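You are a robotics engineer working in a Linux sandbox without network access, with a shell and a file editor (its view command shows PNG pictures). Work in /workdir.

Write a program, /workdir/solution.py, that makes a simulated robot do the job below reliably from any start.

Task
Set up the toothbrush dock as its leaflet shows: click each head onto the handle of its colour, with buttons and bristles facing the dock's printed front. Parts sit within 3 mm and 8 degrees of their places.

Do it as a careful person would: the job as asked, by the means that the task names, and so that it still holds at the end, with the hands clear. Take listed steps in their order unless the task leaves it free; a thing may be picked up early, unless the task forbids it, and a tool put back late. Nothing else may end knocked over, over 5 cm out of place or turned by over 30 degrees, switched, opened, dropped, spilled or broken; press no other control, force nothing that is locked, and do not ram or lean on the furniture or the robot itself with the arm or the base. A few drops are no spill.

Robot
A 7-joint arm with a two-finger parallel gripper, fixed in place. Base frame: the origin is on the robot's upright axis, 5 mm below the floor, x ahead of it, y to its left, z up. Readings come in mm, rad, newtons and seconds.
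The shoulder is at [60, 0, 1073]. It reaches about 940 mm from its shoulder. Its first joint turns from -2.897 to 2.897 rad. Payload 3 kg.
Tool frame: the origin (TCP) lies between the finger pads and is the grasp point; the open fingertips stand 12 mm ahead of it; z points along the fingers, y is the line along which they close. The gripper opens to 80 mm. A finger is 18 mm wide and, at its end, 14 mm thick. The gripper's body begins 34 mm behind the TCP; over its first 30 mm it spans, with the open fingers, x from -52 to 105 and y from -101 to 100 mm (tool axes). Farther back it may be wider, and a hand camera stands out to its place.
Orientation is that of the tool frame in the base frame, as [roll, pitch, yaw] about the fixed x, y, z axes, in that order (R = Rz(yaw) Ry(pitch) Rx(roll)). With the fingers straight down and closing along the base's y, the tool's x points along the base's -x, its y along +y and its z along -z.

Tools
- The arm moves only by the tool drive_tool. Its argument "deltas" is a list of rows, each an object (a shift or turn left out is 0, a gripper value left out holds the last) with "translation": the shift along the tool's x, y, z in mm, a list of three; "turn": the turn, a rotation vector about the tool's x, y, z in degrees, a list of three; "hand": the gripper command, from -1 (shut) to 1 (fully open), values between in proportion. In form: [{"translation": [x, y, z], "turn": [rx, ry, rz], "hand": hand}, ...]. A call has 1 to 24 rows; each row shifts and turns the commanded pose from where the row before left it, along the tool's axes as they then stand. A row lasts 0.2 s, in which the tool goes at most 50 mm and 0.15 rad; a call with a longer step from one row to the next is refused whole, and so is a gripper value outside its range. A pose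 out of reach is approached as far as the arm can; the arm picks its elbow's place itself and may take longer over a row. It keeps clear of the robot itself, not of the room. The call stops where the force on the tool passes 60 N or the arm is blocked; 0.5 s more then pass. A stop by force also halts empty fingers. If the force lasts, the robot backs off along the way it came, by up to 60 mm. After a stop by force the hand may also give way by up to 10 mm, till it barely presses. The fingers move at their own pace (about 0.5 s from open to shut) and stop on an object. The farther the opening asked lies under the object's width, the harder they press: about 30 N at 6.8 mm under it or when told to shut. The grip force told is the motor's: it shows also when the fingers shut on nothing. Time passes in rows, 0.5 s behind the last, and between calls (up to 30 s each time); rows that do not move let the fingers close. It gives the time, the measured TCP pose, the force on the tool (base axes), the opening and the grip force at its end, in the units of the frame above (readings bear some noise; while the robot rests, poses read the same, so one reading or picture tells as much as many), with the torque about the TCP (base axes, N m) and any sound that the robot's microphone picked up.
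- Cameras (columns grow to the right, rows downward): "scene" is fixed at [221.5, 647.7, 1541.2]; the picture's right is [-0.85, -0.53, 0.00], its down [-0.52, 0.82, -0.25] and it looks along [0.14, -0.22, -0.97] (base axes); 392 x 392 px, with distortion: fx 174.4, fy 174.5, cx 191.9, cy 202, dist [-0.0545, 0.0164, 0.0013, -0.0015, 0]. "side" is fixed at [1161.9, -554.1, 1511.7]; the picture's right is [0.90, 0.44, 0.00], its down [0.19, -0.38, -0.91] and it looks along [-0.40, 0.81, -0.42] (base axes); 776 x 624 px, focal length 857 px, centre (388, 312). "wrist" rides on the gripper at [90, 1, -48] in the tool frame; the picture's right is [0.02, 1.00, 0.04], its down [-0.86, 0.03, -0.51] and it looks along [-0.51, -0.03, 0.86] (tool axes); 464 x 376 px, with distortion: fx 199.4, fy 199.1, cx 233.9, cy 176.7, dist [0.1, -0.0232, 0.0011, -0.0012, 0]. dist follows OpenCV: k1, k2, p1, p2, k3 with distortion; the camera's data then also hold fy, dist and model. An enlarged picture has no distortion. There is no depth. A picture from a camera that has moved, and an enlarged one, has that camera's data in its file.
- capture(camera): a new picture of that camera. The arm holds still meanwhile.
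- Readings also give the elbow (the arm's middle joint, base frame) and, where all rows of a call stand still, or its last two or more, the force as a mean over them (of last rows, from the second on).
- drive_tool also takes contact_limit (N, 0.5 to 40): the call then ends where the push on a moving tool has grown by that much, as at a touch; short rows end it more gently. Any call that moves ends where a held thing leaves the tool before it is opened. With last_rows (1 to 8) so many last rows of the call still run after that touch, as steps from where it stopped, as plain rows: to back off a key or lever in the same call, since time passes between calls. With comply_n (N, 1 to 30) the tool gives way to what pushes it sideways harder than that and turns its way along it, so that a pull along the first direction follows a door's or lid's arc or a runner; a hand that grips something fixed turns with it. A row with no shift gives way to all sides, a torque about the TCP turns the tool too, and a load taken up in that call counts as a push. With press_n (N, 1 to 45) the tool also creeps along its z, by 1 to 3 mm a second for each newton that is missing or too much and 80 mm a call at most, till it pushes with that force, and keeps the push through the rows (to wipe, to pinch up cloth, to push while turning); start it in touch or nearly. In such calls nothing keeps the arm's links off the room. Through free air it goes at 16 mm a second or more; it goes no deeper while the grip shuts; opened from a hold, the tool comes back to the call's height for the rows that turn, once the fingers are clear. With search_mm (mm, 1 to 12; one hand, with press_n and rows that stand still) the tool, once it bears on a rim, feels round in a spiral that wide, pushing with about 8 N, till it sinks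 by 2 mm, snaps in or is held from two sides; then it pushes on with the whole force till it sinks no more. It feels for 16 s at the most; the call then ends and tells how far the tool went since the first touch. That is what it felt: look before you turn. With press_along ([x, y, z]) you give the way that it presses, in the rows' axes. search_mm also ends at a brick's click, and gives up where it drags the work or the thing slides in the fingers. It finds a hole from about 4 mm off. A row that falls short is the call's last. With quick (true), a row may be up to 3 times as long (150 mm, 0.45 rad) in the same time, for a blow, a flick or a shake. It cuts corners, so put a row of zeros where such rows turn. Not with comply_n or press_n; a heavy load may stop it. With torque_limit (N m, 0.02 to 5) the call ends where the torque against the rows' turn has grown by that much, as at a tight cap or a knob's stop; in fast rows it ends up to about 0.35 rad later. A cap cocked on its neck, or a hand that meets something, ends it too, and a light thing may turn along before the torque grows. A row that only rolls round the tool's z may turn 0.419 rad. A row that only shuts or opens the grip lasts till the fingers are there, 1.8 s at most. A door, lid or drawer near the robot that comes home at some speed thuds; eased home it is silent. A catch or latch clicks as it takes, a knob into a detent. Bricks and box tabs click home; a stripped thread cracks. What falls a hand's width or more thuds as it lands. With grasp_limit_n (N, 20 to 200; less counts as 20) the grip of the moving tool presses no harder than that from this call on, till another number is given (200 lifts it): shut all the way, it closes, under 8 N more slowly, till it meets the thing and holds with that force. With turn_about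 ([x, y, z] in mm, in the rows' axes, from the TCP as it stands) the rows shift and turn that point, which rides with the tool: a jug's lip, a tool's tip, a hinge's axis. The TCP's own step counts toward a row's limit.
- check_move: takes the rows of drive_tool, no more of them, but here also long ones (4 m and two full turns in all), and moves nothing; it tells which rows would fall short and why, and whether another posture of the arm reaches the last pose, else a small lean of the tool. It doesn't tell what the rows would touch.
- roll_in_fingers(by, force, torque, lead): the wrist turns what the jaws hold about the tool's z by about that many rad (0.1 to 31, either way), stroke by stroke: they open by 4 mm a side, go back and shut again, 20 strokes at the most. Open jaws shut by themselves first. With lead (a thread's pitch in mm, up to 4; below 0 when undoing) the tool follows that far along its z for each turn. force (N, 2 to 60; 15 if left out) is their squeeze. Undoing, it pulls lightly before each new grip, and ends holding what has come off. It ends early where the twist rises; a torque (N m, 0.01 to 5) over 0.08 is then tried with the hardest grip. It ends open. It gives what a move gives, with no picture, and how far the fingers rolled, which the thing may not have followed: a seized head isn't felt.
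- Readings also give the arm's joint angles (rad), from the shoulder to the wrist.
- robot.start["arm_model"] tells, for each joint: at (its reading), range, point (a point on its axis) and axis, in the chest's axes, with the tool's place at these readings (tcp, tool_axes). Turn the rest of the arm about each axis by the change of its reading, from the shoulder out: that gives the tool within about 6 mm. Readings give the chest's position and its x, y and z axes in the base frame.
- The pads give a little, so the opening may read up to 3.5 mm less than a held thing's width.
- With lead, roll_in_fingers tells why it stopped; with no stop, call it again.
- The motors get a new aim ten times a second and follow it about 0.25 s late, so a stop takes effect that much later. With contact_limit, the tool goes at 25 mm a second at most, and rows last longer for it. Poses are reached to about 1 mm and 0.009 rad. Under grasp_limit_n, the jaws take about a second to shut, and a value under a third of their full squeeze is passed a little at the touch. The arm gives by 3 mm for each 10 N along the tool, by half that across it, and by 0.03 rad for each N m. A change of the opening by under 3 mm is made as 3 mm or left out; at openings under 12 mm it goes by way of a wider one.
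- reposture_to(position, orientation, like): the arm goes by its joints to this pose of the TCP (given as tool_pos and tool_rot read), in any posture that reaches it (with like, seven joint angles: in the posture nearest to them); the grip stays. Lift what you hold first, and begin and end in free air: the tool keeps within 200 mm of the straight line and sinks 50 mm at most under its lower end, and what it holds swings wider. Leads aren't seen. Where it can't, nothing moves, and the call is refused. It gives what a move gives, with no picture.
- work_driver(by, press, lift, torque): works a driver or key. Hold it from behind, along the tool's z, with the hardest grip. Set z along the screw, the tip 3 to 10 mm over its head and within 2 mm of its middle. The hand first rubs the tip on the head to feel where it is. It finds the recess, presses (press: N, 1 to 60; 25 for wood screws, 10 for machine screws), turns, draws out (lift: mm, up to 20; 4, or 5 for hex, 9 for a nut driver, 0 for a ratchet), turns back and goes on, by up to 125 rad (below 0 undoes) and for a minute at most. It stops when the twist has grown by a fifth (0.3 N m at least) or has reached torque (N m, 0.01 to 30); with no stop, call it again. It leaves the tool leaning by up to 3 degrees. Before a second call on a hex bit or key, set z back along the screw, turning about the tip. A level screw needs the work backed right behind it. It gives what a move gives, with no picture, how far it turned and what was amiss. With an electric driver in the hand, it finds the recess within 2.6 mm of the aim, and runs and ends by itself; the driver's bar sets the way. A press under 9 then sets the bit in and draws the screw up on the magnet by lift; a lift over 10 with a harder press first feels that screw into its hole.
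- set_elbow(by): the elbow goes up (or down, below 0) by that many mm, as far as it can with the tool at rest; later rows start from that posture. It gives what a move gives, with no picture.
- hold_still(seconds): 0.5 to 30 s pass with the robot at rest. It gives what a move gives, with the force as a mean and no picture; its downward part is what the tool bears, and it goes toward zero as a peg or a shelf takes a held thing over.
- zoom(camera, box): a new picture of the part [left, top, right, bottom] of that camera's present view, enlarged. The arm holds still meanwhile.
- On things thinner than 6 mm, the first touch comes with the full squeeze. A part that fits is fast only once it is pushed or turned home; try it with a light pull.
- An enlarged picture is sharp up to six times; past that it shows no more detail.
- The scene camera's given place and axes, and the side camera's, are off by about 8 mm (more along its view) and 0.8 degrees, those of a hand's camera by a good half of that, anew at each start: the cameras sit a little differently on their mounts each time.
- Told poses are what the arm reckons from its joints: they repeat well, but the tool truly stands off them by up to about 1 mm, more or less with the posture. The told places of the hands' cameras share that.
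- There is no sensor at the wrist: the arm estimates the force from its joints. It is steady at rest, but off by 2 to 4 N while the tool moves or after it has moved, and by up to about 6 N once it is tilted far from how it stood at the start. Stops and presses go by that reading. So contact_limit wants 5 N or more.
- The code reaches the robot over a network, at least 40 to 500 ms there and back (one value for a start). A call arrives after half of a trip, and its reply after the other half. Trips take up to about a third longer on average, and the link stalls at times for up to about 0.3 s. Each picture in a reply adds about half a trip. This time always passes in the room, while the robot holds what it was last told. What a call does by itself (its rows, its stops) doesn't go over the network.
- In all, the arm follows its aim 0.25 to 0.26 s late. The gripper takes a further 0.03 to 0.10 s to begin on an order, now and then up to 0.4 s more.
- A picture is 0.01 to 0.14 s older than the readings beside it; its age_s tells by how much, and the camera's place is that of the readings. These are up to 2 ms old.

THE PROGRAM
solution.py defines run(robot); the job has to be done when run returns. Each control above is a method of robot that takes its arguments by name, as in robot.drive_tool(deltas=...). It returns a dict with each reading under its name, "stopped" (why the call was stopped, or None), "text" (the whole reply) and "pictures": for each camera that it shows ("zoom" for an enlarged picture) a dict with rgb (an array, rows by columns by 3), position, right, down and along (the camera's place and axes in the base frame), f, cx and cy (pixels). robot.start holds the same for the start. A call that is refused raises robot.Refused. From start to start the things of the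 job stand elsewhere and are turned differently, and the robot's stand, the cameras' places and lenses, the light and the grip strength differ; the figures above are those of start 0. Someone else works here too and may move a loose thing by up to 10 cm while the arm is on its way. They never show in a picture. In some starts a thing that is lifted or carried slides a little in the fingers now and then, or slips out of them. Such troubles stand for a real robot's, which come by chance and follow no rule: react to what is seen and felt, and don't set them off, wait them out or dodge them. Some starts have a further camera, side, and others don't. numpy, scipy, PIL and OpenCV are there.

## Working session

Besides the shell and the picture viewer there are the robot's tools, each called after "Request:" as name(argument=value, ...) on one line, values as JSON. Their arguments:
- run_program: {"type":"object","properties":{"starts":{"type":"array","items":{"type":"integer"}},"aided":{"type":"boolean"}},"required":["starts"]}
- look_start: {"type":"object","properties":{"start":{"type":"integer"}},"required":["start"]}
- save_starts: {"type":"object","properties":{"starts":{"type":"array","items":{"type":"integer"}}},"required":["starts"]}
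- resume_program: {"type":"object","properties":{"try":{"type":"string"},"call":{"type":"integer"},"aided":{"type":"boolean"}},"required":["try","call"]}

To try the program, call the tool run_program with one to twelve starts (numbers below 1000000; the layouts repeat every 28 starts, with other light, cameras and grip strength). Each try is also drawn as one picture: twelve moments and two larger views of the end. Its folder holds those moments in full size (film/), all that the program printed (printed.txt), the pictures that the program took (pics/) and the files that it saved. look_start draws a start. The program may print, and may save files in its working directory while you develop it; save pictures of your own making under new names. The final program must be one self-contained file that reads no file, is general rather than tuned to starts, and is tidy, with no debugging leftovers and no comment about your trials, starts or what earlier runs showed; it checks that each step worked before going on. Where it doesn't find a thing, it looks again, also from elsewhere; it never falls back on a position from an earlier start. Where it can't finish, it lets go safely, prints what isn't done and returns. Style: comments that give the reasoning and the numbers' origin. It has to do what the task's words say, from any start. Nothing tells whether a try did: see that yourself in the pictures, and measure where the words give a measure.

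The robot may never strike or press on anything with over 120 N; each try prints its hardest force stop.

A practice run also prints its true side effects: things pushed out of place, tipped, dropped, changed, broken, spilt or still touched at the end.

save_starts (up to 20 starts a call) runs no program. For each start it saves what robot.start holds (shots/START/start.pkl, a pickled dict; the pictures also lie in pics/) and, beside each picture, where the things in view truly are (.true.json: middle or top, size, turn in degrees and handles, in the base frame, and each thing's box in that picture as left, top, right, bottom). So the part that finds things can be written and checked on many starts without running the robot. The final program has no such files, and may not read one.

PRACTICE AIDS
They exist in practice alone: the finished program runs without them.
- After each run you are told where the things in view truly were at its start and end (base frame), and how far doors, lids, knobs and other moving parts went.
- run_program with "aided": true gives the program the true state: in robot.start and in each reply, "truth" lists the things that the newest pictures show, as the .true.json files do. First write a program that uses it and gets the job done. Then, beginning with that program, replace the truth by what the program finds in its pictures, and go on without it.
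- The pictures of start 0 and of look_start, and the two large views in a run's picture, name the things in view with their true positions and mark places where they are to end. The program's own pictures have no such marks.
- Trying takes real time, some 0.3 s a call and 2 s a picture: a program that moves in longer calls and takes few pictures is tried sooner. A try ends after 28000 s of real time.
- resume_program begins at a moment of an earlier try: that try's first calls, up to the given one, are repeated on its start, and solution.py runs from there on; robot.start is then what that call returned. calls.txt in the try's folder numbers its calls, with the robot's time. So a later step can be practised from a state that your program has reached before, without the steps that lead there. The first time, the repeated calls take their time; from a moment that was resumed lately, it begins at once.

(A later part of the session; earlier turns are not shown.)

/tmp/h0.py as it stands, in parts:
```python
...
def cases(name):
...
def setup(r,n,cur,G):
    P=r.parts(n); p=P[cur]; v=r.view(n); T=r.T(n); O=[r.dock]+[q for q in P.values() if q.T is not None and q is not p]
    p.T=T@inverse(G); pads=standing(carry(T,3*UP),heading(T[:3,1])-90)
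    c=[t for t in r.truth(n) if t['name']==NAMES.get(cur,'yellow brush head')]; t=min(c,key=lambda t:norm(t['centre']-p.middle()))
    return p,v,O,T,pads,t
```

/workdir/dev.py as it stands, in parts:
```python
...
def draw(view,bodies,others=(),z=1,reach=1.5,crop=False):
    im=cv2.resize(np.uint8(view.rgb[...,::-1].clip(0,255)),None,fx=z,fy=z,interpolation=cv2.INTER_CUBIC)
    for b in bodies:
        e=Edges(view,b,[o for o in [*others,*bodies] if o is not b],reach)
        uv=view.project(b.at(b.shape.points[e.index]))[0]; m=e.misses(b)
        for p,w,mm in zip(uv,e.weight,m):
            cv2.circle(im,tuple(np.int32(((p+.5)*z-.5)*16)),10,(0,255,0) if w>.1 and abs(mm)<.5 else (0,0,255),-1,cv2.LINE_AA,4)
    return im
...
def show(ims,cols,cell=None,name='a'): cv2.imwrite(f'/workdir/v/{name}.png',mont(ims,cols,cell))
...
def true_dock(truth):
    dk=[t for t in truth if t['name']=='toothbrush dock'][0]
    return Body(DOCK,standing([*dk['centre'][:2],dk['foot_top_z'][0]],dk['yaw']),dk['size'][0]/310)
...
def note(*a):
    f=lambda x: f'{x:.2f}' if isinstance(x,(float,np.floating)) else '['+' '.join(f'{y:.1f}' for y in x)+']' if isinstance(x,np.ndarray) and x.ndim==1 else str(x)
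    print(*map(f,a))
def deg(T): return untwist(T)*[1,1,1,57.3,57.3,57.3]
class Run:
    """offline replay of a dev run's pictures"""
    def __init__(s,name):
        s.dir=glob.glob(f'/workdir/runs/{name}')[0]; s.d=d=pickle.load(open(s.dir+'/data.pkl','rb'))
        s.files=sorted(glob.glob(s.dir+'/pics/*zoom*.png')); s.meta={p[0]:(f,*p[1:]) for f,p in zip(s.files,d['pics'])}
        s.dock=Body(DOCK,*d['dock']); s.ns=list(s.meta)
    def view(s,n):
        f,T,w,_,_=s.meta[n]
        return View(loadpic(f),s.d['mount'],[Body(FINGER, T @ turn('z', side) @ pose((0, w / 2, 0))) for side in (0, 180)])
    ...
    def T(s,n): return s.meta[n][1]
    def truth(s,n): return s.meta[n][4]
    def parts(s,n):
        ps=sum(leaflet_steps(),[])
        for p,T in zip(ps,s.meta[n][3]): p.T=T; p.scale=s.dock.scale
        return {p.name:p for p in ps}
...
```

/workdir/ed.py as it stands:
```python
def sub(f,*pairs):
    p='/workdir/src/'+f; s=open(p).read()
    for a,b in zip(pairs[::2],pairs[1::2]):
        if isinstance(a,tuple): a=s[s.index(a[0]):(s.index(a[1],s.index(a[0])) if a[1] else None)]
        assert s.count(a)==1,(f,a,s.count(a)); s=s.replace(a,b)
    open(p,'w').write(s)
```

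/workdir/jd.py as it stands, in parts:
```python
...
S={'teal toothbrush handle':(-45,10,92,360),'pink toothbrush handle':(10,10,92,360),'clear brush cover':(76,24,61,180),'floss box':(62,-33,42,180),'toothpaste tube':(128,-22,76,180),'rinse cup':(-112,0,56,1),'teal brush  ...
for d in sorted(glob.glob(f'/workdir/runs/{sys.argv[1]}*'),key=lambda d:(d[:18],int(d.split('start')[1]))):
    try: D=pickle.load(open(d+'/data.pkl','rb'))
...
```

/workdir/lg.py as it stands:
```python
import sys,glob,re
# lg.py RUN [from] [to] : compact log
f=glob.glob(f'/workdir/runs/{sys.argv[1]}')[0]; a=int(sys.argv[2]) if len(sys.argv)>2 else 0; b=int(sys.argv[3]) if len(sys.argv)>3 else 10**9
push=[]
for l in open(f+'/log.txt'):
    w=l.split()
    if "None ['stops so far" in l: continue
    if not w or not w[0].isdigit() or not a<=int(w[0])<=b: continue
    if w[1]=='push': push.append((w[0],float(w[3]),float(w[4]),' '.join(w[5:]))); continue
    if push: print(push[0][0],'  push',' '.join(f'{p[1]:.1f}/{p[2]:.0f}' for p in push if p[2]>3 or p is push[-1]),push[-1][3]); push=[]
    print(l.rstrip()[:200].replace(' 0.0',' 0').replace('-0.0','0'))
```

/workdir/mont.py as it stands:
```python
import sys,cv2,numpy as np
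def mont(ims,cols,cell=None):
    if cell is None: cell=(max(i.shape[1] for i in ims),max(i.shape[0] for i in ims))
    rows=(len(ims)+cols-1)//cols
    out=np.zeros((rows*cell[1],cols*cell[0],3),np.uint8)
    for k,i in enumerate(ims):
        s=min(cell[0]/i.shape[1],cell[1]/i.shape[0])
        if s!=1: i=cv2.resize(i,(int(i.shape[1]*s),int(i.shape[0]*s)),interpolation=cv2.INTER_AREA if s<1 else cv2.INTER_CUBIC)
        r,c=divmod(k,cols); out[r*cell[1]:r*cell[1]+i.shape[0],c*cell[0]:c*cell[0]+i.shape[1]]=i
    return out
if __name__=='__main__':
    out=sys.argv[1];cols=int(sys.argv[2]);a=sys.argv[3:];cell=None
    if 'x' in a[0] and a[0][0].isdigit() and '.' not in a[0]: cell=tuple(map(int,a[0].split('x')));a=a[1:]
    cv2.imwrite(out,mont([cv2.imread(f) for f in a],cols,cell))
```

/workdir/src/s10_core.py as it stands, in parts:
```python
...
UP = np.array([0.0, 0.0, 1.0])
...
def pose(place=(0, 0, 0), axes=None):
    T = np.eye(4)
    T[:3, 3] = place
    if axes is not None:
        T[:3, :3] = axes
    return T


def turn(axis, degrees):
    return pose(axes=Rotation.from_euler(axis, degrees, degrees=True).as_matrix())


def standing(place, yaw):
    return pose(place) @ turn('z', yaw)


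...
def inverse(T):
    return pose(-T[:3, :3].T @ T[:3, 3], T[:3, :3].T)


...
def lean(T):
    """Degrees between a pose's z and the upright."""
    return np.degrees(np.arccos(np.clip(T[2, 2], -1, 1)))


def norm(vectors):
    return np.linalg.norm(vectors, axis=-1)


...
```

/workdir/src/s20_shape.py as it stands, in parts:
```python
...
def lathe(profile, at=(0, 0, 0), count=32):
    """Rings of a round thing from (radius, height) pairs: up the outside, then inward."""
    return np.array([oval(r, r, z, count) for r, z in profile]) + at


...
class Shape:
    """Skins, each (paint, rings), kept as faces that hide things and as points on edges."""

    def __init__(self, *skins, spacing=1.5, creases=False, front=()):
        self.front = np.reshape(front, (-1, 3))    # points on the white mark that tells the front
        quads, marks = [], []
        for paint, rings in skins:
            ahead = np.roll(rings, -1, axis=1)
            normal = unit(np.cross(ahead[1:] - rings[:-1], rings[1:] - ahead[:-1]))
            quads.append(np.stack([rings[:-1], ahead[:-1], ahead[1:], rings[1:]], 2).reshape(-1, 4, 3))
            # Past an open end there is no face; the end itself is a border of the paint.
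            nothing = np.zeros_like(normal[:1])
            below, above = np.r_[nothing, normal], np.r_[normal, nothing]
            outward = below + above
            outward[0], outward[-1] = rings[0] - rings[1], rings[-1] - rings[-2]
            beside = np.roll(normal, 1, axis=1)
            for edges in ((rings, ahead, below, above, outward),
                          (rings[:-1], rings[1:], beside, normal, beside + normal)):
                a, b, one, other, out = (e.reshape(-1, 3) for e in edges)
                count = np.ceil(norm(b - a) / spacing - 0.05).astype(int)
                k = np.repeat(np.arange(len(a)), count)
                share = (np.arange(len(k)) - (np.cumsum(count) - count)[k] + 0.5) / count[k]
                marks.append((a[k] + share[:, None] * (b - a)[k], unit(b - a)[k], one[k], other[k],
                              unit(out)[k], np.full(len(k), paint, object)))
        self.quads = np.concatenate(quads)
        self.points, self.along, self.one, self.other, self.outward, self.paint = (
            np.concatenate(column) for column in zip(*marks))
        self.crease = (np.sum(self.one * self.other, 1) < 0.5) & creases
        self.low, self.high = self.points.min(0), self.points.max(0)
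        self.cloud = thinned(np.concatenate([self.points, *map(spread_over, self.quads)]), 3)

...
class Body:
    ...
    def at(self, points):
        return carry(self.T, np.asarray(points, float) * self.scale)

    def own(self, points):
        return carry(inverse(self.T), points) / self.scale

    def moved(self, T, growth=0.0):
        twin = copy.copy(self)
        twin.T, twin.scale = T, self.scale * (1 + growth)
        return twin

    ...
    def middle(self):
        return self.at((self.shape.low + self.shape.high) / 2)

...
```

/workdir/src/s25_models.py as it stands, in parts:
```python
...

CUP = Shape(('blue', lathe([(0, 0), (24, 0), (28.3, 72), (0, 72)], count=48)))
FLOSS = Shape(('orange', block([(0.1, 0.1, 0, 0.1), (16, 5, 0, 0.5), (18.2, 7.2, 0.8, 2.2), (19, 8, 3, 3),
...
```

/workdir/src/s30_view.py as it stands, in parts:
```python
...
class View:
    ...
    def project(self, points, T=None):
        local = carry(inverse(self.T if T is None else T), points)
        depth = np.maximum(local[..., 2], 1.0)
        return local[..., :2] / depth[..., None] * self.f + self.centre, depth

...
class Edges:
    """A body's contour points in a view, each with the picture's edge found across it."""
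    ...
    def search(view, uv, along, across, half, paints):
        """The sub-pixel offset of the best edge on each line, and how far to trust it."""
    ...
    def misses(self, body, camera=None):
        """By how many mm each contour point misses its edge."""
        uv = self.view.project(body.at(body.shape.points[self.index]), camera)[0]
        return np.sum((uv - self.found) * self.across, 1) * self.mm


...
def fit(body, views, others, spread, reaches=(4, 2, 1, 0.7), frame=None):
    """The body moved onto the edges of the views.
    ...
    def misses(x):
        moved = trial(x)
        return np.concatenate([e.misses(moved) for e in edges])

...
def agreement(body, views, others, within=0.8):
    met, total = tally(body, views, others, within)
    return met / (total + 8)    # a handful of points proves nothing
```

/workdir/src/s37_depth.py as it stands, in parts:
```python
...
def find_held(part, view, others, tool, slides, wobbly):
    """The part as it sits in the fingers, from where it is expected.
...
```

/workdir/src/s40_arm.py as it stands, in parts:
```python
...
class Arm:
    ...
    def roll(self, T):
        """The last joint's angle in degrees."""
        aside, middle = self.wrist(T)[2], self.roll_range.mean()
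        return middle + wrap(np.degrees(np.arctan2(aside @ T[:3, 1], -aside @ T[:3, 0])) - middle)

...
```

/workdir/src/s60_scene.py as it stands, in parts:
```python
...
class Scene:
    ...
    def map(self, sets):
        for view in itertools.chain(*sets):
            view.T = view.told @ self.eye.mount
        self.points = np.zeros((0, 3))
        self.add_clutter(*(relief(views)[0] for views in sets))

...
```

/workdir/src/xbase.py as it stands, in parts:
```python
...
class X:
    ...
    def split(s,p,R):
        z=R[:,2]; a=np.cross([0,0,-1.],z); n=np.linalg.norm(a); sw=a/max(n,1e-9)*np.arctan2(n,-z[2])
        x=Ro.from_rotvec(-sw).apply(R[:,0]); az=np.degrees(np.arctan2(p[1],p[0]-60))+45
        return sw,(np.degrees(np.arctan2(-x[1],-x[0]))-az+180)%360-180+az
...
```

```bash
cd /workdir && python3 jd.py 015 150; grep -h unwind runs/015*/log.txt | cut -c1-110 | head -8; grep -n "cup" runs/015_start9/log.txt | head -24 | cut -c1-140
```

```text
015_start0 worst 1.4 3 [] snaps 2 494 
015_start3 worst 1.7 2 [] snaps 2 493 
015_start9 worst 455.8 171 ['teal toothbrush handle 334.7 31', 'pink toothbrush handle 455.8 65', 'rinse cup 200.9 0'] snaps 0 2759 Stopped: the cup was not found.|Not done: the toothpaste tube has not 
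     205 MOVED rinse cup 80.45 [320.0 639.0 867.0] [252.0 682.0 867.0] 129.00 0 tcp [301.3 570.1 925.5]
     235 TROUBLE something near the floss box has been moved
     271 fallen! cup 5 0.55 err -0.0 0.2 0.1 yaw 5 tilt 1/0
     291 fallen! cup 5 0.28 err -1.2 -1.0 27.8 yaw 19 tilt 2/0
     334 fallen! cup 5 0.25 err -0.7 -0.3 23.3 yaw 22 tilt 1/0
     407 MOVED softgel blister 53.16 [1031.0 390.0 829.0] [1016.0 441.0 829.0] -44.00 0 tcp [810.0 324.2 1165.7]
     445 fallen! cup 5 0.59 err -0.4 0.3 0.2 yaw 7 tilt 1/0
     489 fallen! cup 5 0.60 err -0.1 0.6 -0.0 yaw -9 tilt 1/0
     543 fallen! cup 5 0.55 err -0.0 0.6 -0.1 yaw 22 tilt 1/0
015_start10 worst 1.3 2 [] snaps 2 524 
     64 fallen! right yellow head 4 0.44 err 126.8 267.3 -18.5 yaw 142 tilt 90/0
     72 fallen! left yellow head 4 0.43 err 126.8 268.1 -19.1 yaw -19 tilt 91/0
015_start13 worst 1.4 1 [] snaps 2 551 
458 unwind [0.2 -0.1 0.0 2.1 0.0 1.1 0.0] [0.2 -0.4 0.0 2.2 -0.0 1.4 -0.0] ce: 0.1|joint angles: [0.185, -0.44
701 unwind [1.0 -0.3 0.0 2.3 0.0 1.1 0.0] [1.0 -0.5 0.0 2.3 0.0 1.3 -0.0]  0.1|joint angles: [0.997, -0.461, 0
1083 unwind [0.4 -0.3 0.0 2.3 0.0 1.1 0.0] [0.4 -0.4 0.0 2.2 0.0 1.3 -0.0] ce: 0.0|joint angles: [0.38, -0.447
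1331 unwind [1.0 -0.3 0.0 2.3 0.0 1.1 0.0] [0.9 -0.5 0.0 2.3 0.0 1.3 -0.0] : 0.0|joint angles: [0.92, -0.457, 
1564 unwind [1.0 -0.3 0.0 2.3 0.0 1.1 0.0] [1.0 -0.5 0.0 2.3 0.0 1.3 -0.0]  0.0|joint angles: [1.014, -0.454, 
1887 unwind [0.9 -0.3 0.0 2.3 0.0 1.1 0.0] [0.9 -0.5 0.0 2.3 0.0 1.3 -0.0] : 0.0|joint angles: [0.906, -0.45, 
2118 unwind [1.0 -0.3 0.0 2.3 0.0 1.1 0.0] [1.0 -0.5 0.0 2.2 0.0 1.3 -0.0] : 0.0|joint angles: [1.009, -0.454,
2441 unwind [0.9 -0.3 0.0 2.3 0.0 1.1 0.0] [0.9 -0.5 0.0 2.3 0.0 1.3 -0.0] : 0.1|joint angles: [0.916, -0.456,
5:50 found cup 3 0.63 err 1.9 -0.7 -1.9 yaw -10 tilt 0/0
15:58 found cup 5 0.64 err 0.2 -0.6 -0.2 yaw 6 tilt 0/0
88:205 MOVED rinse cup 80.45 [320.0 639.0 867.0] [252.0 682.0 867.0] 129.00 0 tcp [301.3 570.1 925.5]
103:235  review cup 0.00 195.55
107:252 found cup 3 0.67 err -0.5 1.1 -1.2 yaw 3 tilt 0/0
108:261 found cup 5 0.55 err -0.3 -0.0 0.3 yaw -9 tilt 0/0
109:261 fallen? cup 0.69 err -0.3 -0.7 0.8 yaw 6 tilt 2/0
110:271 fallen! cup 5 0.55 err -0.0 0.2 0.1 yaw 5 tilt 1/0
111:283 found cup 3 0.55 err 0.3 0.5 -2.0 yaw 20 tilt 0/0
112:283 fallen? cup 0.49 err 1.3 0.3 26.0 yaw 18 tilt 143/0
113:291 fallen! cup 5 0.28 err -1.2 -1.0 27.8 yaw 19 tilt 2/0
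114:303 found cup 3 0.00 None
115:303 fallen? cup 0.00 None
116:315 found cup 3 0.62 err -0.7 1.3 -0.9 yaw 18 tilt 0/0
117:324 found cup 5 0.54 err -0.3 0.1 0.1 yaw 6 tilt 0/0
118:324 fallen? cup 0.52 err 1.0 -0.7 13.9 yaw -10 tilt 164/0
119:334 fallen! cup 5 0.25 err -0.7 -0.3 23.3 yaw 22 tilt 1/0
120:346 found cup 3 0.00 None
121:346 fallen? cup 0.00 None
122:357 found cup 3 0.00 None
123:357 fallen? cup 0.00 None
124:370 found cup 3 0.42 err -5.3 411.9 -0.9 yaw -9 tilt 0/0
125:370 fallen? cup 0.39 err -4.3 415.4 22.3 yaw 20 tilt 36/0
126:381 found cup 3 0.38 err -7.0 406.2 0.5 yaw -12 tilt 0/0
```

```bash
cd /workdir && cat > /tmp/c.py <<'E'
import sys; sys.path.insert(0,'/workdir')
from dev import *
import dev
r=Run('015_start9'); ns=[n for n in r.ns if 253<=n<=261]+[n for n in r.ns if 262<=n<=271][:2]
P=r.parts(ns[0]); cup=P['cup']; t=[t for t in r.truth(ns[0]) if t['name']=='rinse cup'][0]
cup.T=standing([*t['centre'][:2],t['foot_top_z'][0]],0)
others=[p for p in P.values() if p is not cup and p.T is not None]+[r.dock]
ims=[]
for n in ns:
    v=r.view(n); c=fit(cup,[v],others,(2,2,2,0,0,0,0),(2,1)); print(n,agreement(c,[v],others))
    im=draw(v,[c],others,z=2); u=np.int32(v.project(c.middle())[0]*2); ims.append(im[max(u[1]-170,0):u[1]+170,max(u[0]-170,0):u[0]+170])
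    uv=np.int32(v.project(c.at([(0,0,72),(0,0,30)]))[0]); print(cv2.cvtColor(v.rgb[uv[:,1],uv[:,0]][None],cv2.COLOR_RGB2HSV)[0].ravel())
show(ims,3,(340,340))
E
python3 /tmp/c.py
```

```text
255 0.9060962577308357
[214.63   0.7   76.43 215.57   0.54  88.92]
257 0.9254400944344007
[213.54   0.73  71.28 214.11   0.54  96.72]
259 0.89860176411359
[215.68   0.77  55.1  212.66   0.57 108.53]
261 0.8070778623281026
[217.63   0.75  56.58 213.66   0.56 112.57]
265 0.7643196211532176
[216.62   0.71  53.69 212.62   0.57 120.08]
267 0.8523425323007882
[215.73   0.74  60.38 212.48   0.58 117.71]
```

View /workdir/v/a.png

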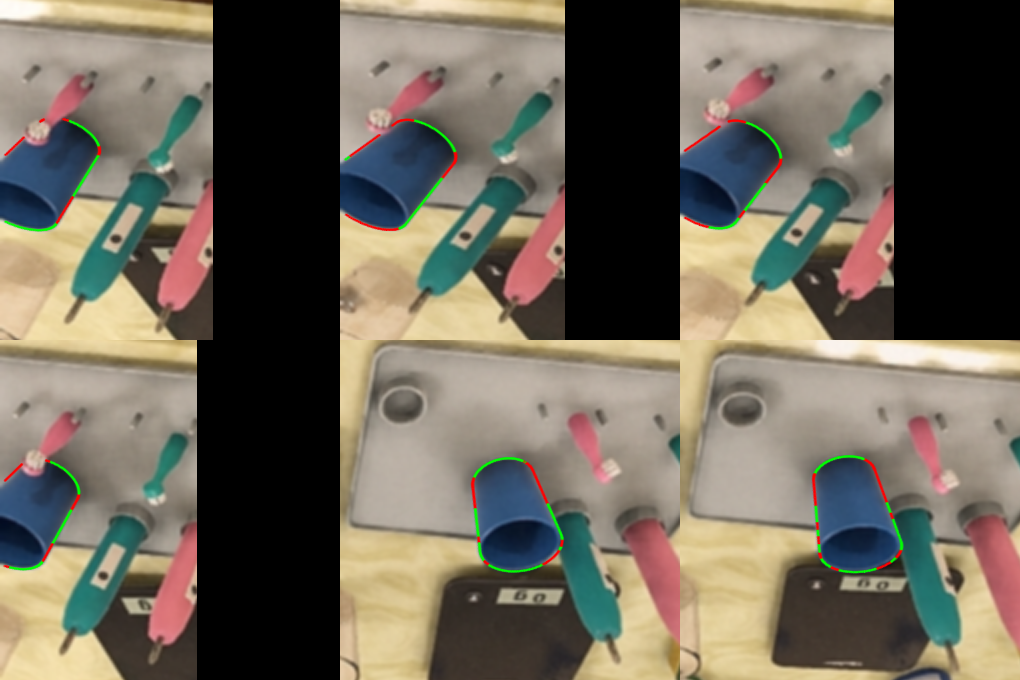

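```bash
cd /workdir && sed -i "s|s.files=sorted(glob.glob(s.dir+'/pics/\*zoom\*.png'))|s.files=sorted(glob.glob(s.dir+'/pics/*zoom*.png'),key=lambda f:int(os.path.basename(f).split('_')[0]))|" dev.py && cat > /tmp/c.py <<'E'
import sys; sys.path.insert(0,'/workdir')
from dev import *
import re
name=sys.argv[1]; H=int(sys.argv[2])
for rn in sorted(glob.glob('/workdir/runs/01[45]_*')):
    rn=os.path.basename(rn)
    if rn in('014_start3','014_start9','014_start10','014_start13'): continue
    r=Run(rn); n1=int([l for l in open(r.dir+'/log.txt') if re.search(f'found {name} [45]',l)][0].split()[0])
    ns=[n for n in r.ns if n<=n1][-4:]; n2=[n for n in r.ns if n>n1][0]
    P=r.parts(n2); cup=P[name]; others=[p for p in P.values() if p is not cup and p.T is not None]+[r.dock]
    V=[r.view(n) for n in ns]; c=fit(cup,V,others,(2,2,2,0,0,0.05,0),(2,1,1)); Z=[];M=[];K=[]
    for v in V:
        c1=fit(c,[v],others,(1,1,0,0,0,0,0),(2,1),frame=pose(c.T[:3,3],v.T[:3,:3]))
        e=Edges(v,c1,others,1.8); ok=e.weight>.3; Z+=list(c.shape.points[e.index,2][ok]); M+=list(e.misses(c1)[ok]); K+=list(abs(c.shape.along[e.index,2][ok])>.7)
    Z,M,K=map(np.array,(Z,M,K))
    print(rn[4:],'s%.2f'%c.scale,'%.2f %.2f'%(agreement(c,V,others),agreement(c,V,others,1.2)),'z%.1f'%r.dock.own(c.T[:3,3])[2],np.array([np.median(M[K&(Z>=a)&(Z<a+H/6)]) for a in np.arange(0,H,H/6)]),'bot %.2f top %.2f'%(np.median(M[~K&(Z<5)]),np.median(M[~K&(Z>H-5)])))
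E
python3 /tmp/c.py cup 72 2>/dev/null
```

```text
start11 s0.93 0.67 0.71 z1.4 [-0.05  0.03  1.    0.24  0.1   0.1 ] bot 0.87 top 0.17
start12 s0.96 0.74 0.75 z3.5 [1.89 0.08 0.26 0.62 0.81 0.27] bot 1.21 top 0.01
start5 s1.05 0.79 0.80 z3.9 [0.15 0.14 0.2  0.18 0.28 0.21] bot 0.23 top 0.20
start7 s0.93 0.71 0.79 z1.9 [0.85 0.61 0.42 0.38 0.58 0.95] bot 0.77 top 0.06
start8 s0.94 0.84 0.87 z3.2 [-0.17 -0.07  0.76  0.72  0.65  0.25] bot 0.65 top 0.07
start0 s0.99 0.77 0.82 z3.1 [0.29 0.01 0.37 0.12 0.64 0.67] bot 0.55 top 0.05
start10 s1.05 0.81 0.84 z3.4 [ 0.04  0.09 -0.42  0.29  0.31  0.02] bot 0.76 top -0.04
start13 s1.07 0.80 0.83 z3.6 [ 0.49  0.36  0.2   0.81  0.26 -0.09] bot 1.12 top 0.07
start3 s1.00 0.71 0.73 z3.7 [1.39 0.25 0.08 0.66 0.35 0.29] bot 0.20 top 0.11
start9 s1.04 0.63 0.63 z3.9 [2.11 1.34 0.49 0.39 0.22 0.06] bot 1.40 top -0.05
```

```bash
cd /workdir && cat > /tmp/c2.py <<'E'
import sys; sys.path.insert(0,'/workdir')
from dev import *
r=Run('015_start9'); ns=[n for n in r.ns if 253<=n<=261]+[n for n in r.ns if n<=58][-4:]
ims=[]
for n in ns:
    P=r.parts(n if n>100 else [m for m in r.ns if m>58][0]); cup=P['cup']; t=[t for t in r.truth(n) if t['name']=='rinse cup'][0]
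    cup.T=standing([*t['centre'][:2],t['foot_top_z'][0]],0)
    others=[p for p in P.values() if p is not cup and p.T is not None]+[r.dock]
    v=r.view(n); c=fit(cup,[v],others,(2,2,2,0,0,0,0),(2,1)); print(n,agreement(c,[v],others),(c.T-cup.T)[:3,3])
    im=draw(v,[c],others,z=2); u=np.int32(v.project(c.middle())[0]*2); ims.append(im[max(u[1]-130,0):u[1]+130,max(u[0]-130,0):u[0]+130])
show(ims,4,(260,260))
E
python3 /tmp/c2.py
```

```text
255 0.4833117385094701 [0.09 0.01 0.69]
257 0.5128815051886133 [-0.11  0.05  0.71]
259 0.49540303064017277 [-0.39 -0.04  0.65]
261 0.5313680395918976 [-0.46  0.    0.83]
52 0.6423405365238114 [ 0.8  -1.19 -0.45]
54 0.5259931550599861 [ 0.54 -0.02 -0.12]
56 0.7734069605578413 [ 0.44 -0.57  1.41]
58 0.5051761258983003 [ 0.14 -0.13  0.53]
```

View /workdir/v/a.png

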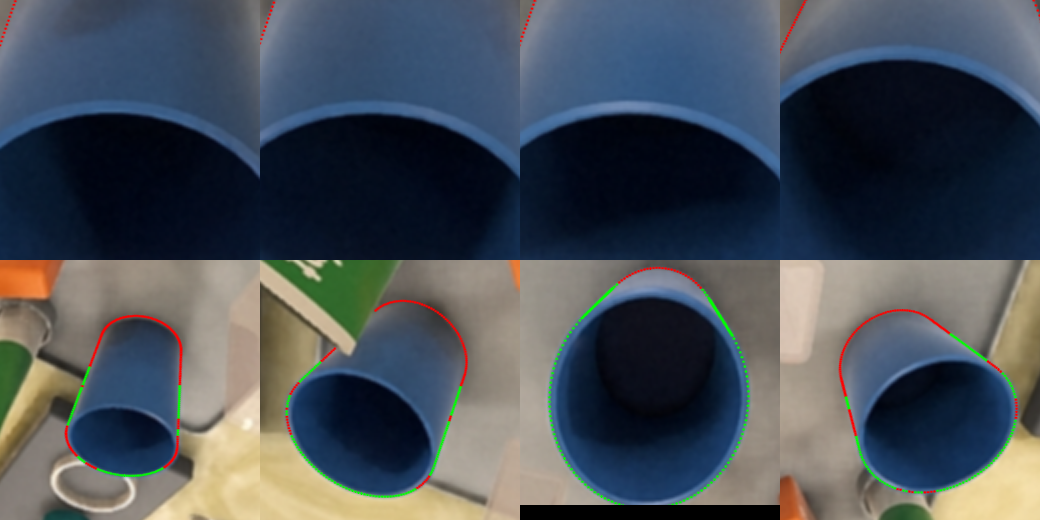

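```bash
cd /workdir && python3 - <<'E'
from ed import sub
sub('s20_shape.py',
'''"""Skins, each (paint, rings), kept as faces that hide things and as points on edges."""''',
'''"""Skins, each (paint, rings), kept as faces that hide things and as points on edges.

    A paint, one for the skin or one for each ring, tells what an edge has to look like: a plastic's
    colour ends there, or something 'light' does, or 'any' change will do, or it is 'unused'."""''',
"""            beside = np.roll(normal, 1, axis=1)
""","""            beside = np.roll(normal, 1, axis=1)
            paints = np.repeat(np.full(len(rings), paint, object), rings.shape[1])
""",
"np.full(len(k), paint, object)","paints[k]")
sub('s25_models.py',("CUP = Shape","FLOSS = "),
"""# The cup's glossy wall mirrors what is round it, so only its rim is sure to look blue.
CUP = Shape((['any', 'any', 'blue', 'light', 'unused', 'unused'],
             lathe([(0, 0), (23.8, 0), (28.2, 72), (26.2, 72), (22, 4), (0, 4)], count=48)))
""")
E
sed -i "s/np.median(M\[~K&(Z>H-5)\])))/np.median(M[~K\&(Z>H-5)\&~L])),'in %.2f'%np.median(M[L]))/; s/Z,M,K=map(np.array,(Z,M,K))/Z,M,K,L=map(np.array,(Z,M,K,L))/; s/Z=\[\];/Z=[];L=[];/; s/ok=e.weight>.3;/ok=e.weight>.3; L+=list(c.shape.paint[e.index][ok]=='light');/" /tmp/c.py; python3 /tmp/c.py cup 72 2>/dev/null; cat /tmp/h.py /tmp/h0.py
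```

```text
start11 s0.93 0.75 0.83 z1.9 [-0.29 -0.11  0.05  0.   -0.08  0.44] bot 0.14 top 0.45 in -0.46
start12 s0.96 0.90 0.91 z3.8 [ 0.18 -0.11  0.01  0.35  0.57  0.11] bot 0.61 top 0.10 in -0.02
start5 s1.05 0.83 0.84 z3.9 [0.   0.01 0.2  0.16 0.2  0.16] bot 0.32 top 0.16 in 0.09
start7 s0.93 0.78 0.85 z2.7 [ 0.22  0.02 -0.17  0.1   0.78  0.82] bot 0.16 top 0.29 in -0.32
start8 s0.94 0.85 0.86 z3.6 [-0.46 -0.23  0.39  0.41  0.42  0.07] bot 0.25 top 0.06 in -0.01
start0 s0.99 0.83 0.83 z3.9 [-0.1  -0.14  0.07  0.35  0.29  0.09] bot 0.13 top 0.12 in -0.05
start10 s1.05 0.88 0.89 z4.1 [ 0.48 -0.05 -0.66  0.12  0.16 -0.11] bot 0.29 top -0.04 in 0.08
start13 s1.07 0.88 0.90 z3.9 [-0.07  0.23  0.09  0.36  0.14 -0.11] bot 0.40 top 0.15 in -0.01
start3 s1.00 0.84 0.85 z3.8 [ 0.02 -0.04 -0.15  0.26  0.32  0.19] bot 0.16 top 0.11 in 0.05
start9 s1.04 0.88 0.88 z4.0 [-0.02  0.05  0.07  0.03  0.1   0.07] bot 0.09 top -0.15 in 0.06
exec(open('/tmp/h0.py').read())
def one(name):
    res=[]; np.seterr(all="ignore")
    for c in cases(name):
        p,v,O,T,pads,t=setup(*c); row=[]; n=c[1]
        if name=='011_start0' and 'handle' in p.name: p.T=p.T@pose(-3.9*UP)
        if name=='012_start1' and 'tube' in p.name: p.T=p.T@pose(-1.7*UP)
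        if name=='014_start13' and n in(189,192): p.T=p.T@pose(2.1*UP)
        if name=='014_start13' and n in(288,291) or name=='014_start12' and n in (435,438): continue
        for sl,sw in ((0,0),(4,0),(8,0)):
            f=find_held(p.moved(pads@turn('y',sw)@pose(sl*UP*(not p.tapered))@inverse(pads)@p.T),v,O,T,[0] if p.tapered else range(0,13,3),p.stand is not None)[1]
            row.append((norm(f.middle()-t['centre']),abs(lean(f.T)-t['tilt'])))
        res.append((p.name.split()[-1],name[1:3]+'_'+name[9:],n,np.array(row)))
    return res
with mp.Pool(2) as pool: R=sum(pool.map(one,['011_start0','012_start1','012_start2','012_start3','012_start6']+[os.path.basename(d) for d in glob.glob('/workdir/runs/01[34]*')],1),[])
for k in sorted({r[0] for r in R}):
    E=np.array([r[3] for r in R if r[0]==k]); note(k,len(E),'median',np.median(E[...,0],0),'bad',(E>[2,2.5]).any(2).sum(0),[f'{r[1]} {r[2]} {r[3][0][0]:.1f} {r[3][0][1]:.0f}' for r in R if r[0]==k and (r[3][0]>[2,2.5]).any()][:8])
exec(open('/workdir/dev.py').read())
import re,collections,multiprocessing as mp
cv2.setNumThreads(1)
def cases(name):
    r=Run(name); out=[]; cur=None; k=0
    for l in open(r.dir+'/log.txt'):
        w=l.split()
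        if len(w)>2 and w[1]=='plan': cur=re.match(r'\d+ plan ([a-z ]+) \d',l)[1]; k=0
        if len(w)>2 and w[1]=='held':
            n=int(w[0]); k+=1
            if k==1: G=inverse(r.parts(n)[cur].T)@r.T(n)
            if k<=2: out.append((r,n,cur,G))
    return out
def setup(r,n,cur,G):
    P=r.parts(n); p=P[cur]; v=r.view(n); T=r.T(n); O=[r.dock]+[q for q in P.values() if q.T is not None and q is not p]
    p.T=T@inverse(G); pads=standing(carry(T,3*UP),heading(T[:3,1])-90)
    c=[t for t in r.truth(n) if t['name']==NAMES.get(cur,'yellow brush head')]; t=min(c,key=lambda t:norm(t['centre']-p.middle()))
    return p,v,O,T,pads,t
```

```bash
cd /workdir && cat > /tmp/s.py <<'E'
import sys; sys.path.insert(0,'/workdir')
from dev import *
for rn in sorted(glob.glob('/workdir/runs/01[345]_*')):
    r=Run(os.path.basename(rn)); L={}
    for n in r.ns[:40]:
        for t in r.truth(n): L.setdefault(t['name'],t)
    d=true_dock(L.values()); print(rn[18:],'%.3f %.3f'%(r.dock.scale,d.scale),(r.dock.T-d.T)[:3,3],L['rinse cup']['size'],L['teal toothbrush handle']['size'],deg(r.d['mount']))
E
python3 /tmp/s.py; cat > /tmp/h.py <<'E'
exec(open('/tmp/h0.py').read())
def one(name):
    res=[]; np.seterr(all="ignore")
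    for c in cases(name):
        p,v,O,T,pads,t=setup(*c); row=[]; n=c[1]; tapered='handle' in p.name or 'tube' in p.name
        if len(sys.argv)>1 and sys.argv[1] not in p.name: continue
        if name=='014_start13' and n in(189,192): p.T=p.T@pose(2.1*UP)
        if name=='014_start13' and n in(288,291) or name=='014_start12' and n in (435,438): continue
        for sl,sw in ((0,0),(4,0),(8,0)):
            f=find_held(p.moved(pads@turn('y',sw)@pose(sl*UP*(not tapered))@inverse(pads)@p.T),v,O,T,[0] if tapered else range(0,16,3),p.stand is not None)
            row.append((norm(f.middle()-t['centre']),abs(lean(f.T)-t['tilt'])))
        res.append((p.name.split()[-1],name[1:3]+'_'+name[9:],n,np.array(row)))
    return res
with mp.Pool(2) as pool: R=sum(pool.map(one,[os.path.basename(d) for d in glob.glob('/workdir/runs/01[345]*')],1),[])
for k in sorted({r[0] for r in R}):
    E=np.array([r[3] for r in R if r[0]==k]); note(k,len(E),'median',np.median(E[...,0],0),'bad',(E>[2,2.5]).any(2).sum(0),[f'{r[1]} {r[2]} {r[3][0][0]:.1f} {r[3][0][1]:.0f}' for r in R if r[0]==k and (r[3][0]>[2,2.5]).any()][:8])
E
time python3 /tmp/h.py
```

```text
start2 0.973 0.974 [-0.41  0.59  0.83] [56.0, 56.0, 70.0] [27.0, 28.0, 140.0] [ 1.12  1.51 10.84  0.04  0.12 -0.2 ]
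start4 1.045 1.048 [-0.43  0.21  0.34] [60.0, 60.0, 76.0] [29.0, 30.0, 151.0] [-0.11  1.73  6.4   0.39  0.03  0.38]
start10 1.046 1.045 [0.85 0.56 1.61] [60.0, 60.0, 75.0] [29.0, 30.0, 150.0] [ 1.86  2.94  6.    0.45 -0.14  0.31]
start11 0.930 0.932 [-0.23 -0.3  -0.44] [53.0, 53.0, 67.0] [26.0, 27.0, 134.0] [ 0.19 -0.48 -7.78 -0.25 -0.19  0.29]
start12 0.962 0.961 [ 0.77 -0.37 -0.08] [55.0, 55.0, 69.0] [27.0, 28.0, 138.0] [ 0.09  8.06 -0.05 -0.4   0.28 -0.12]
start13 1.065 1.065 [-1.56 -0.92 -0.29] [61.0, 61.0, 77.0] [30.0, 31.0, 154.0] [  4.23  -2.97 -11.74  -0.27  -0.26  -0.09]
start3 0.998 0.997 [-0.65  0.36  0.53] [57.0, 57.0, 72.0] [28.0, 29.0, 144.0] [-3.11  1.64  3.57  0.41 -0.05 -0.33]
start5 1.050 1.052 [-0.28  0.11 -0.69] [60.0, 60.0, 76.0] [29.0, 30.0, 151.0] [-0.68 -1.76 -2.83  0.54 -0.3   0.03]
start7 0.926 0.929 [ 0.78 -0.59 -0.17] [53.0, 53.0, 67.0] [26.0, 27.0, 134.0] [-1.96 -3.08 10.17  0.19 -0.4   0.17]
start8 0.944 0.945 [-0.67 -0.72 -0.12] [54.0, 54.0, 68.0] [26.0, 27.0, 136.0] [ -2.26   0.4  -10.55   0.29   0.15  -0.  ]
start9 1.037 1.039 [-0.43  0.51  0.07] [59.0, 59.0, 75.0] [29.0, 30.0, 150.0] [ 1.52 -0.41  9.6   0.27 -0.43 -0.09]
start0 0.990 0.990 [0.08 1.01 0.07] [56.0, 56.0, 71.0] [28.0, 28.0, 142.0] [ 0.83  1.17  5.86  0.43  0.35 -0.23]
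start10 1.045 1.045 [0.76 0.72 1.2 ] [60.0, 60.0, 75.0] [29.0, 30.0, 150.0] [ 1.62  2.66  6.56  0.46 -0.1   0.31]
start13 1.065 1.065 [-0.26  0.14  0.03] [61.0, 61.0, 77.0] [30.0, 31.0, 154.0] [  4.42  -2.77 -12.01  -0.29  -0.28  -0.09]
start3 0.997 0.997 [-0.42  0.22  0.48] [57.0, 57.0, 72.0] [28.0, 29.0, 144.0] [-2.94  1.72  3.8   0.44 -0.07 -0.34]
start9 1.037 1.039 [-0.26  0.37  0.37] [59.0, 59.0, 75.0] [29.0, 30.0, 150.0] [ 1.46 -0.52  8.99  0.19 -0.44 -0.02]
box 50 median [1.0 1.1 1.2] bad [2.0 5.0 6.0] ['14_7 253 2.1 0', '14_11 269 4.1 0']
cover 30 median [1.4 1.9 1.4] bad [10.0 15.0 13.0] ['14_5 148 2.7 1', '14_5 151 5.8 1', '14_13 150 6.1 0', '15_13 180 6.3 0', '15_9 176 2.0 0', '15_9 179 2.0 0', '14_11 181 3.1 0', '14_11 184 2.4 0']
cup 32 median [0.9 0.9 1.0] bad [0.0 0.0 2.0] []
handle 54 median [1.2 1.2 1.2] bad [10.0 10.0 10.0] ['14_5 300 2.5 0', '13_4 396 2.0 1', '13_4 435 2.1 0', '14_13 504 2.6 1', '14_13 507 2.2 1', '15_13 392 2.1 1', '15_13 395 4.8 4', '14_7 415 2.0 0']
head 134 median [1.1 1.2 1.4] bad [3.0 24.0 23.0] ['14_5 73 2.1 1', '13_4 515 2.2 0', '14_7 133 2.2 0']
tube 32 median [1.2 1.2 1.2] bad [2.0 2.0 2.0] ['14_13 192 0.7 3', '14_7 211 2.4 2']
real	4m47.831s
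user	9m5.477s
sys	0m0.315s
```

```bash
cd /workdir && cat > st.py <<'E'
# st.py RUNPREFIX: per part: pushes (left/force at the end of each try), inspect scores
import glob,re,sys
for d in sorted(glob.glob(f'/workdir/runs/{sys.argv[1]}*')):
    out=[]; last=None; low=[]
    for l in open(d+'/log.txt'):
        w=l.split()
        if len(w)<3: continue
        if w[1]=='push': last='%.0f/%.0f'%(float(w[3]),float(w[4])); continue
        if w[1] in('!!','MOVED'): continue
        if last: out.append(last); last=None
        if w[1]=='plan': name=re.match(r'\d+ plan ([a-z ]+) \d',l)[1]
        if w[1]=='shut': out.append('|'+''.join(x[:2] for x in name.split()))
        if w[1]=='inspect':
            m=re.match(r'\d+ inspect ([a-z ]+) \d (\S+) (\S+) (\S+)',l)
            if float(m[2])<.62 or float(m[3])>1.7 or float(m[4])>3.5: low.append(' '.join([w[0],*m.groups()]))
        if w[1] in('see','base'):
            sc=float(l.split(']')[1].split()[0])
            if sc<.58: low.append(f'{w[0]} {w[1]} {name} {sc}')
        if w[1]=='found':
            m=re.match(r'\d+ found ([a-z ]+) (\d) (\S+)',l)
            if int(m[2])>3 and float(m[3])<.7 and int(w[0])<100: low.append(' '.join([w[0],'found',m[1],m[3]]))
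    print(d[14:],' '.join(out).replace('-0/','0/')); 
    if low: print('     LOW',low[:12])
E
python3 st.py 015
```

```text
015_start0 |riyehe 0/10 |riyehe 0/13 |leyehe 1/15 |co 0/20 |totu 1/7 |flbo 0/13 |flbo 0/8 |cu 1/9 |teha 0/7 |piha 1/10 |tehe -1/26 |pihe -1/25
015_start10 |riyehe 1/16 |leyehe 1/14 |co 2/21 |totu 1/9 |flbo 0/10 |flbo 0/9 |cu 1/9 |teha 0/10 |piha 0/11 |tehe -1/25 |pihe -1/28
     LOW ['56 found right yellow head 0.33', '56 found left yellow head 0.33', '318 see cup 0.53', '321 see cup 0.47', '524 pink handle 1.08 1.03 3.69']
015_start13 |riyehe 1/14 |riyehe 2/16 |leyehe 1/15 |co 4/39 |totu 0/11 |flbo -1/12 |flbo 0/8 |cu 0/9 |teha -1/11 |piha -1/10 |piha 0/7 |tehe -1/30 |pihe 0/26
     LOW ['417 pink handle 1.18 0.72 18.73']
015_start3 |riyehe 1/11 |riyehe 0/16 |leyehe 1/16 |co 1/21 |totu 1/8 |flbo 0/11 |flbo -1/10 |cu 0/8 |teha 0/11 |piha 0/8 |tehe -1/27 |pihe 0/27
     LOW ['300 see cup 0.54']
015_start9 |riyehe 0/11 |riyehe 0/16 |leyehe 1/13 |co 1/20 |totu 0/9 |flbo 0/9
     LOW ['58 found cup 0.64']
```

```bash
cd /workdir && python3 lg.py 015_start13 160 205; python3 lg.py 015_start13 372 450; grep "found pink handle" runs/015_start13/log.txt
```

```text
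162 inspect right yellow head 2 1.14 0.53 0.15 err -0.1 0.3 -0.1 yaw 0 tilt 0/0
162 inspect left yellow head 2 1.13 0.51 1.18 err 0 0.4 0 yaw 0 tilt 0/0
162 plan cover 12 8.10 [0.0 -30.0 16.0 0 78.8] [76.0 24.0 20.0]
167  see [0.7 -0.1 0.1 0 0 0] 0.68 err 0.7 -1.3 -0.7 yaw -1 tilt 0/0
170  see [0 -0.1 -0.2 0 0 -0.1] 0.73 err 0.7 -1.3 -1.0 yaw -1 tilt 0/0
173  shut 35.90 33.88 25.30
177  held [-0.4 0.4 0.2 0 0 -0.2] 0.78 err -1.0 -0.7 -0.7 yaw -0 tilt 0/0 35.90 25.10
178  base [-0.1 0.5 -0.2 0 0 0] 0.94
180  held [-0.6 0.8 -5.5 0 0 -0.8] 0.86 err -1.0 -1.2 -6.1 yaw -1 tilt 0/0 35.90 24.80
181  base [-0.1 0.5 -0.2 0 0 0] 0.86
372   push -0.2/5 -0.6/11 [0.8 0.6]
376 plan pink handle 482 4.68 [-30.0 -20.0 0 0 118.3] [10.0 10.0 20.0]
381  see [-0.1 -0.4 0.1 0 0 0.4] 0.91 err 0.2 0 0.1 yaw 26 tilt 0/0
384  see [0.1 0 0.1 0 0 0.5] 0.88 err 0.1 -0.1 0.3 yaw 26 tilt 0/0
387  shut 25.40 27.99 24.60
392  held [-7.9 4.8 -2.7 1.8 3.0 0] 0.72 err 0.5 -1.7 -1.7 yaw 19 tilt 4/3 5.10 25.30
393  base [0.2 0.1 0 0 0 0] 0.72
395  held [-7.7 4.9 -2.6 1.9 2.9 0] 0.70 err 0.2 -1.0 -1.5 yaw 19 tilt 0/1 5.10 25.30
396  base [0.3 0.3 0 0 0 0] 0.67
401   push -1.3/3 -1.4/10 [0.8 -1.3]
417 inspect teal handle 2 1.24 0.63 0.65 err 0.8 0.4 0.3 yaw -0 tilt 0/0
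417 inspect pink handle 2 1.18 0.72 18.73 err 0.3 -0.4 0.3 yaw 0 tilt 0/0
417 plan pink handle 335 4.33 [30.0 -20.0 0 0 118.3] [10.0 10.0 20.0]
422  see [0.1 -0.1 0.2 0 0 -0.7] 0.82 err 0.3 -0.5 0.5 yaw -0 tilt 0/0
425  see [0.1 0.1 -0.4 0 0 0.1] 0.84 err 0.4 -0.6 0.1 yaw -0 tilt 0/0
428  shut 25.40 27.99 25.50
431  held [-0.6 -0.4 -0.1 -0.2 0.3 -0.1] 0.89 err 0.6 -0.5 0 yaw -0 tilt 0/0 25.40 24.80
432  base [0.1 0 0 0 0 0] 0.83
434  held [-0.5 -0.3 -0.1 -0.1 0.2 -0.1] 0.77 err 0.2 0.3 0.8 yaw -0 tilt 0/0 25.40 25.20
435  base [0.1 0 -0.1 0 0 0] 0.71
50 found pink handle 3 1.09 err 1.1 -0.5 -0.8 yaw -146 tilt 0/0
59 found pink handle 5 0.99 err 0.3 -0.4 0.0 yaw 25 tilt 0/0
```

```bash
cd /workdir && for r in 012_start0 012_start1; do n=$(grep "left the tool" runs/$r/log.txt | head -1 | cut -d' ' -f1); python3 lg.py $r $((n-16)) $((n+2)) | cut -c1-130; awk -v n=$n '$1>=n-3 && $1<=n' runs/$r/calls.txt; done; python3 lg.py 015_start13 181 205; grep -c "left the tool" runs/*/log.txt | grep -v ":0"; cat runs/01[1-5]*/log.txt | grep -c " shut "
```

```text
81   push -0.1/6 -0.1/11 [-0.0 0.3]
84  held [-0.1 0 0.4 0.1 0.4 0] 0.90 err 0.2 1.0 0.4 yaw 0 tilt 0/0 12.00 29.70
86 plan right yellow head 89 2.97 [0.0 20.0 0 -2.9 58.4] [88.0 24.0 28.0]
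89  see [0.1 -0.1 0.6 0 0 1.7] 0.93 err 0.7 0.7 0.7 yaw 1 tilt 0/0
92  see [0.1 0.2 -0.1 0 0 1.0] 0.95 err 0.5 0.6 0.6 yaw 3 tilt 0/0
95  shut 12.00 12.67 29.90
97 !! stopped in row 24: the held thing left the tool; the commanded pose is now the measured one ['stopped in row 24: the held th
97 TROUBLE a move ended early (stopped in row 24: the held thing left the tool; the commanded pose is now the measured one)
94 195.3 s drive_tool
95 196.9 s drive_tool
96 199.6 s drive_tool
97 205.4 s drive_tool
135 inspect right yellow head 2 1.09 0.74 0.91 err -0.2 0.2 -0.4 yaw 2 tilt 0/0
135 inspect left yellow head 2 1.11 0.23 1.24 err 0 0 -0.4 yaw 1 tilt 0/0
135 plan cover 24 4.70 [0.0 -20.0 0 0 73.7] [76.0 24.0 20.0]
139  see [-0.4 -0.1 0.4 0 0 -0.5] 0.82 err 0.1 -1.5 -1.1 yaw -1 tilt 0/0
142  see [0.0 0.1 -0.1 0 0 0.1] 0.76 err 0.1 -1.4 -1.2 yaw -1 tilt 0/0
145  shut 33.60 33.27 23.20
146 !! stopped in row 6: the held thing left the tool; the commanded pose is now the measured one ['stopped in row 6: the held thi
146 TROUBLE a move ended early (stopped in row 6: the held thing left the tool; the commanded pose is now the measured one)
143 264.1 s drive_tool
144 265.0 s drive_tool
145 266.5 s drive_tool
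146 269.1 s drive_tool
181  base [-0.1 0.5 -0.2 0 0 0] 0.86
runs/012_start0/log.txt:2
runs/012_start1/log.txt:2
233
```

```bash
cd /workdir && python3 lg.py 015_start13 181 215 | cut -c1-220 | head -4; python3 - <<'E'
import json,glob
for s in (0,7,13):
    for f in glob.glob(f'/workdir/shots/{s}/**/*scene*.true.json',recursive=True):
        d=json.load(open(f)); d=d if isinstance(d,list) else d.get('things',d)
        for t in d:
            if 'tray' in t['name']: print(t)
E
```

```text
181  base [-0.1 0.5 -0.2 0 0 0] 0.86
186   push 4.7/4 4.7/8 4.5/13 4.5/19 4.4/24 4.3/29 4.2/35 4.2/39 [0.4 0.1]
214 inspect cover 2 0.82 0.36 0.93 err -0.4 -0.3 -0.4 yaw 1 tilt 1/0
214 plan toothpaste tube 36 4.78 [0.0 30.0 0 0 95.9] [128.0 -22.0 20.0]
{'name': 'toothbrush tray', 'centre': [431.0, 453.0, 826.0], 'size': [260.0, 167.0, 19.0], 'yaw': -57.0, 'tilt': 0, 'foot_top_z': [816.0, 835.0], 'box': [122, 224, 212, 304]}
{'name': 'toothbrush tray', 'centre': [466.0, 474.0, 830.0], 'size': [299.0, 192.0, 21.0], 'yaw': -54.0, 'tilt': 0, 'foot_top_z': [820.0, 841.0], 'box': [112, 174, 170, 204]}
```

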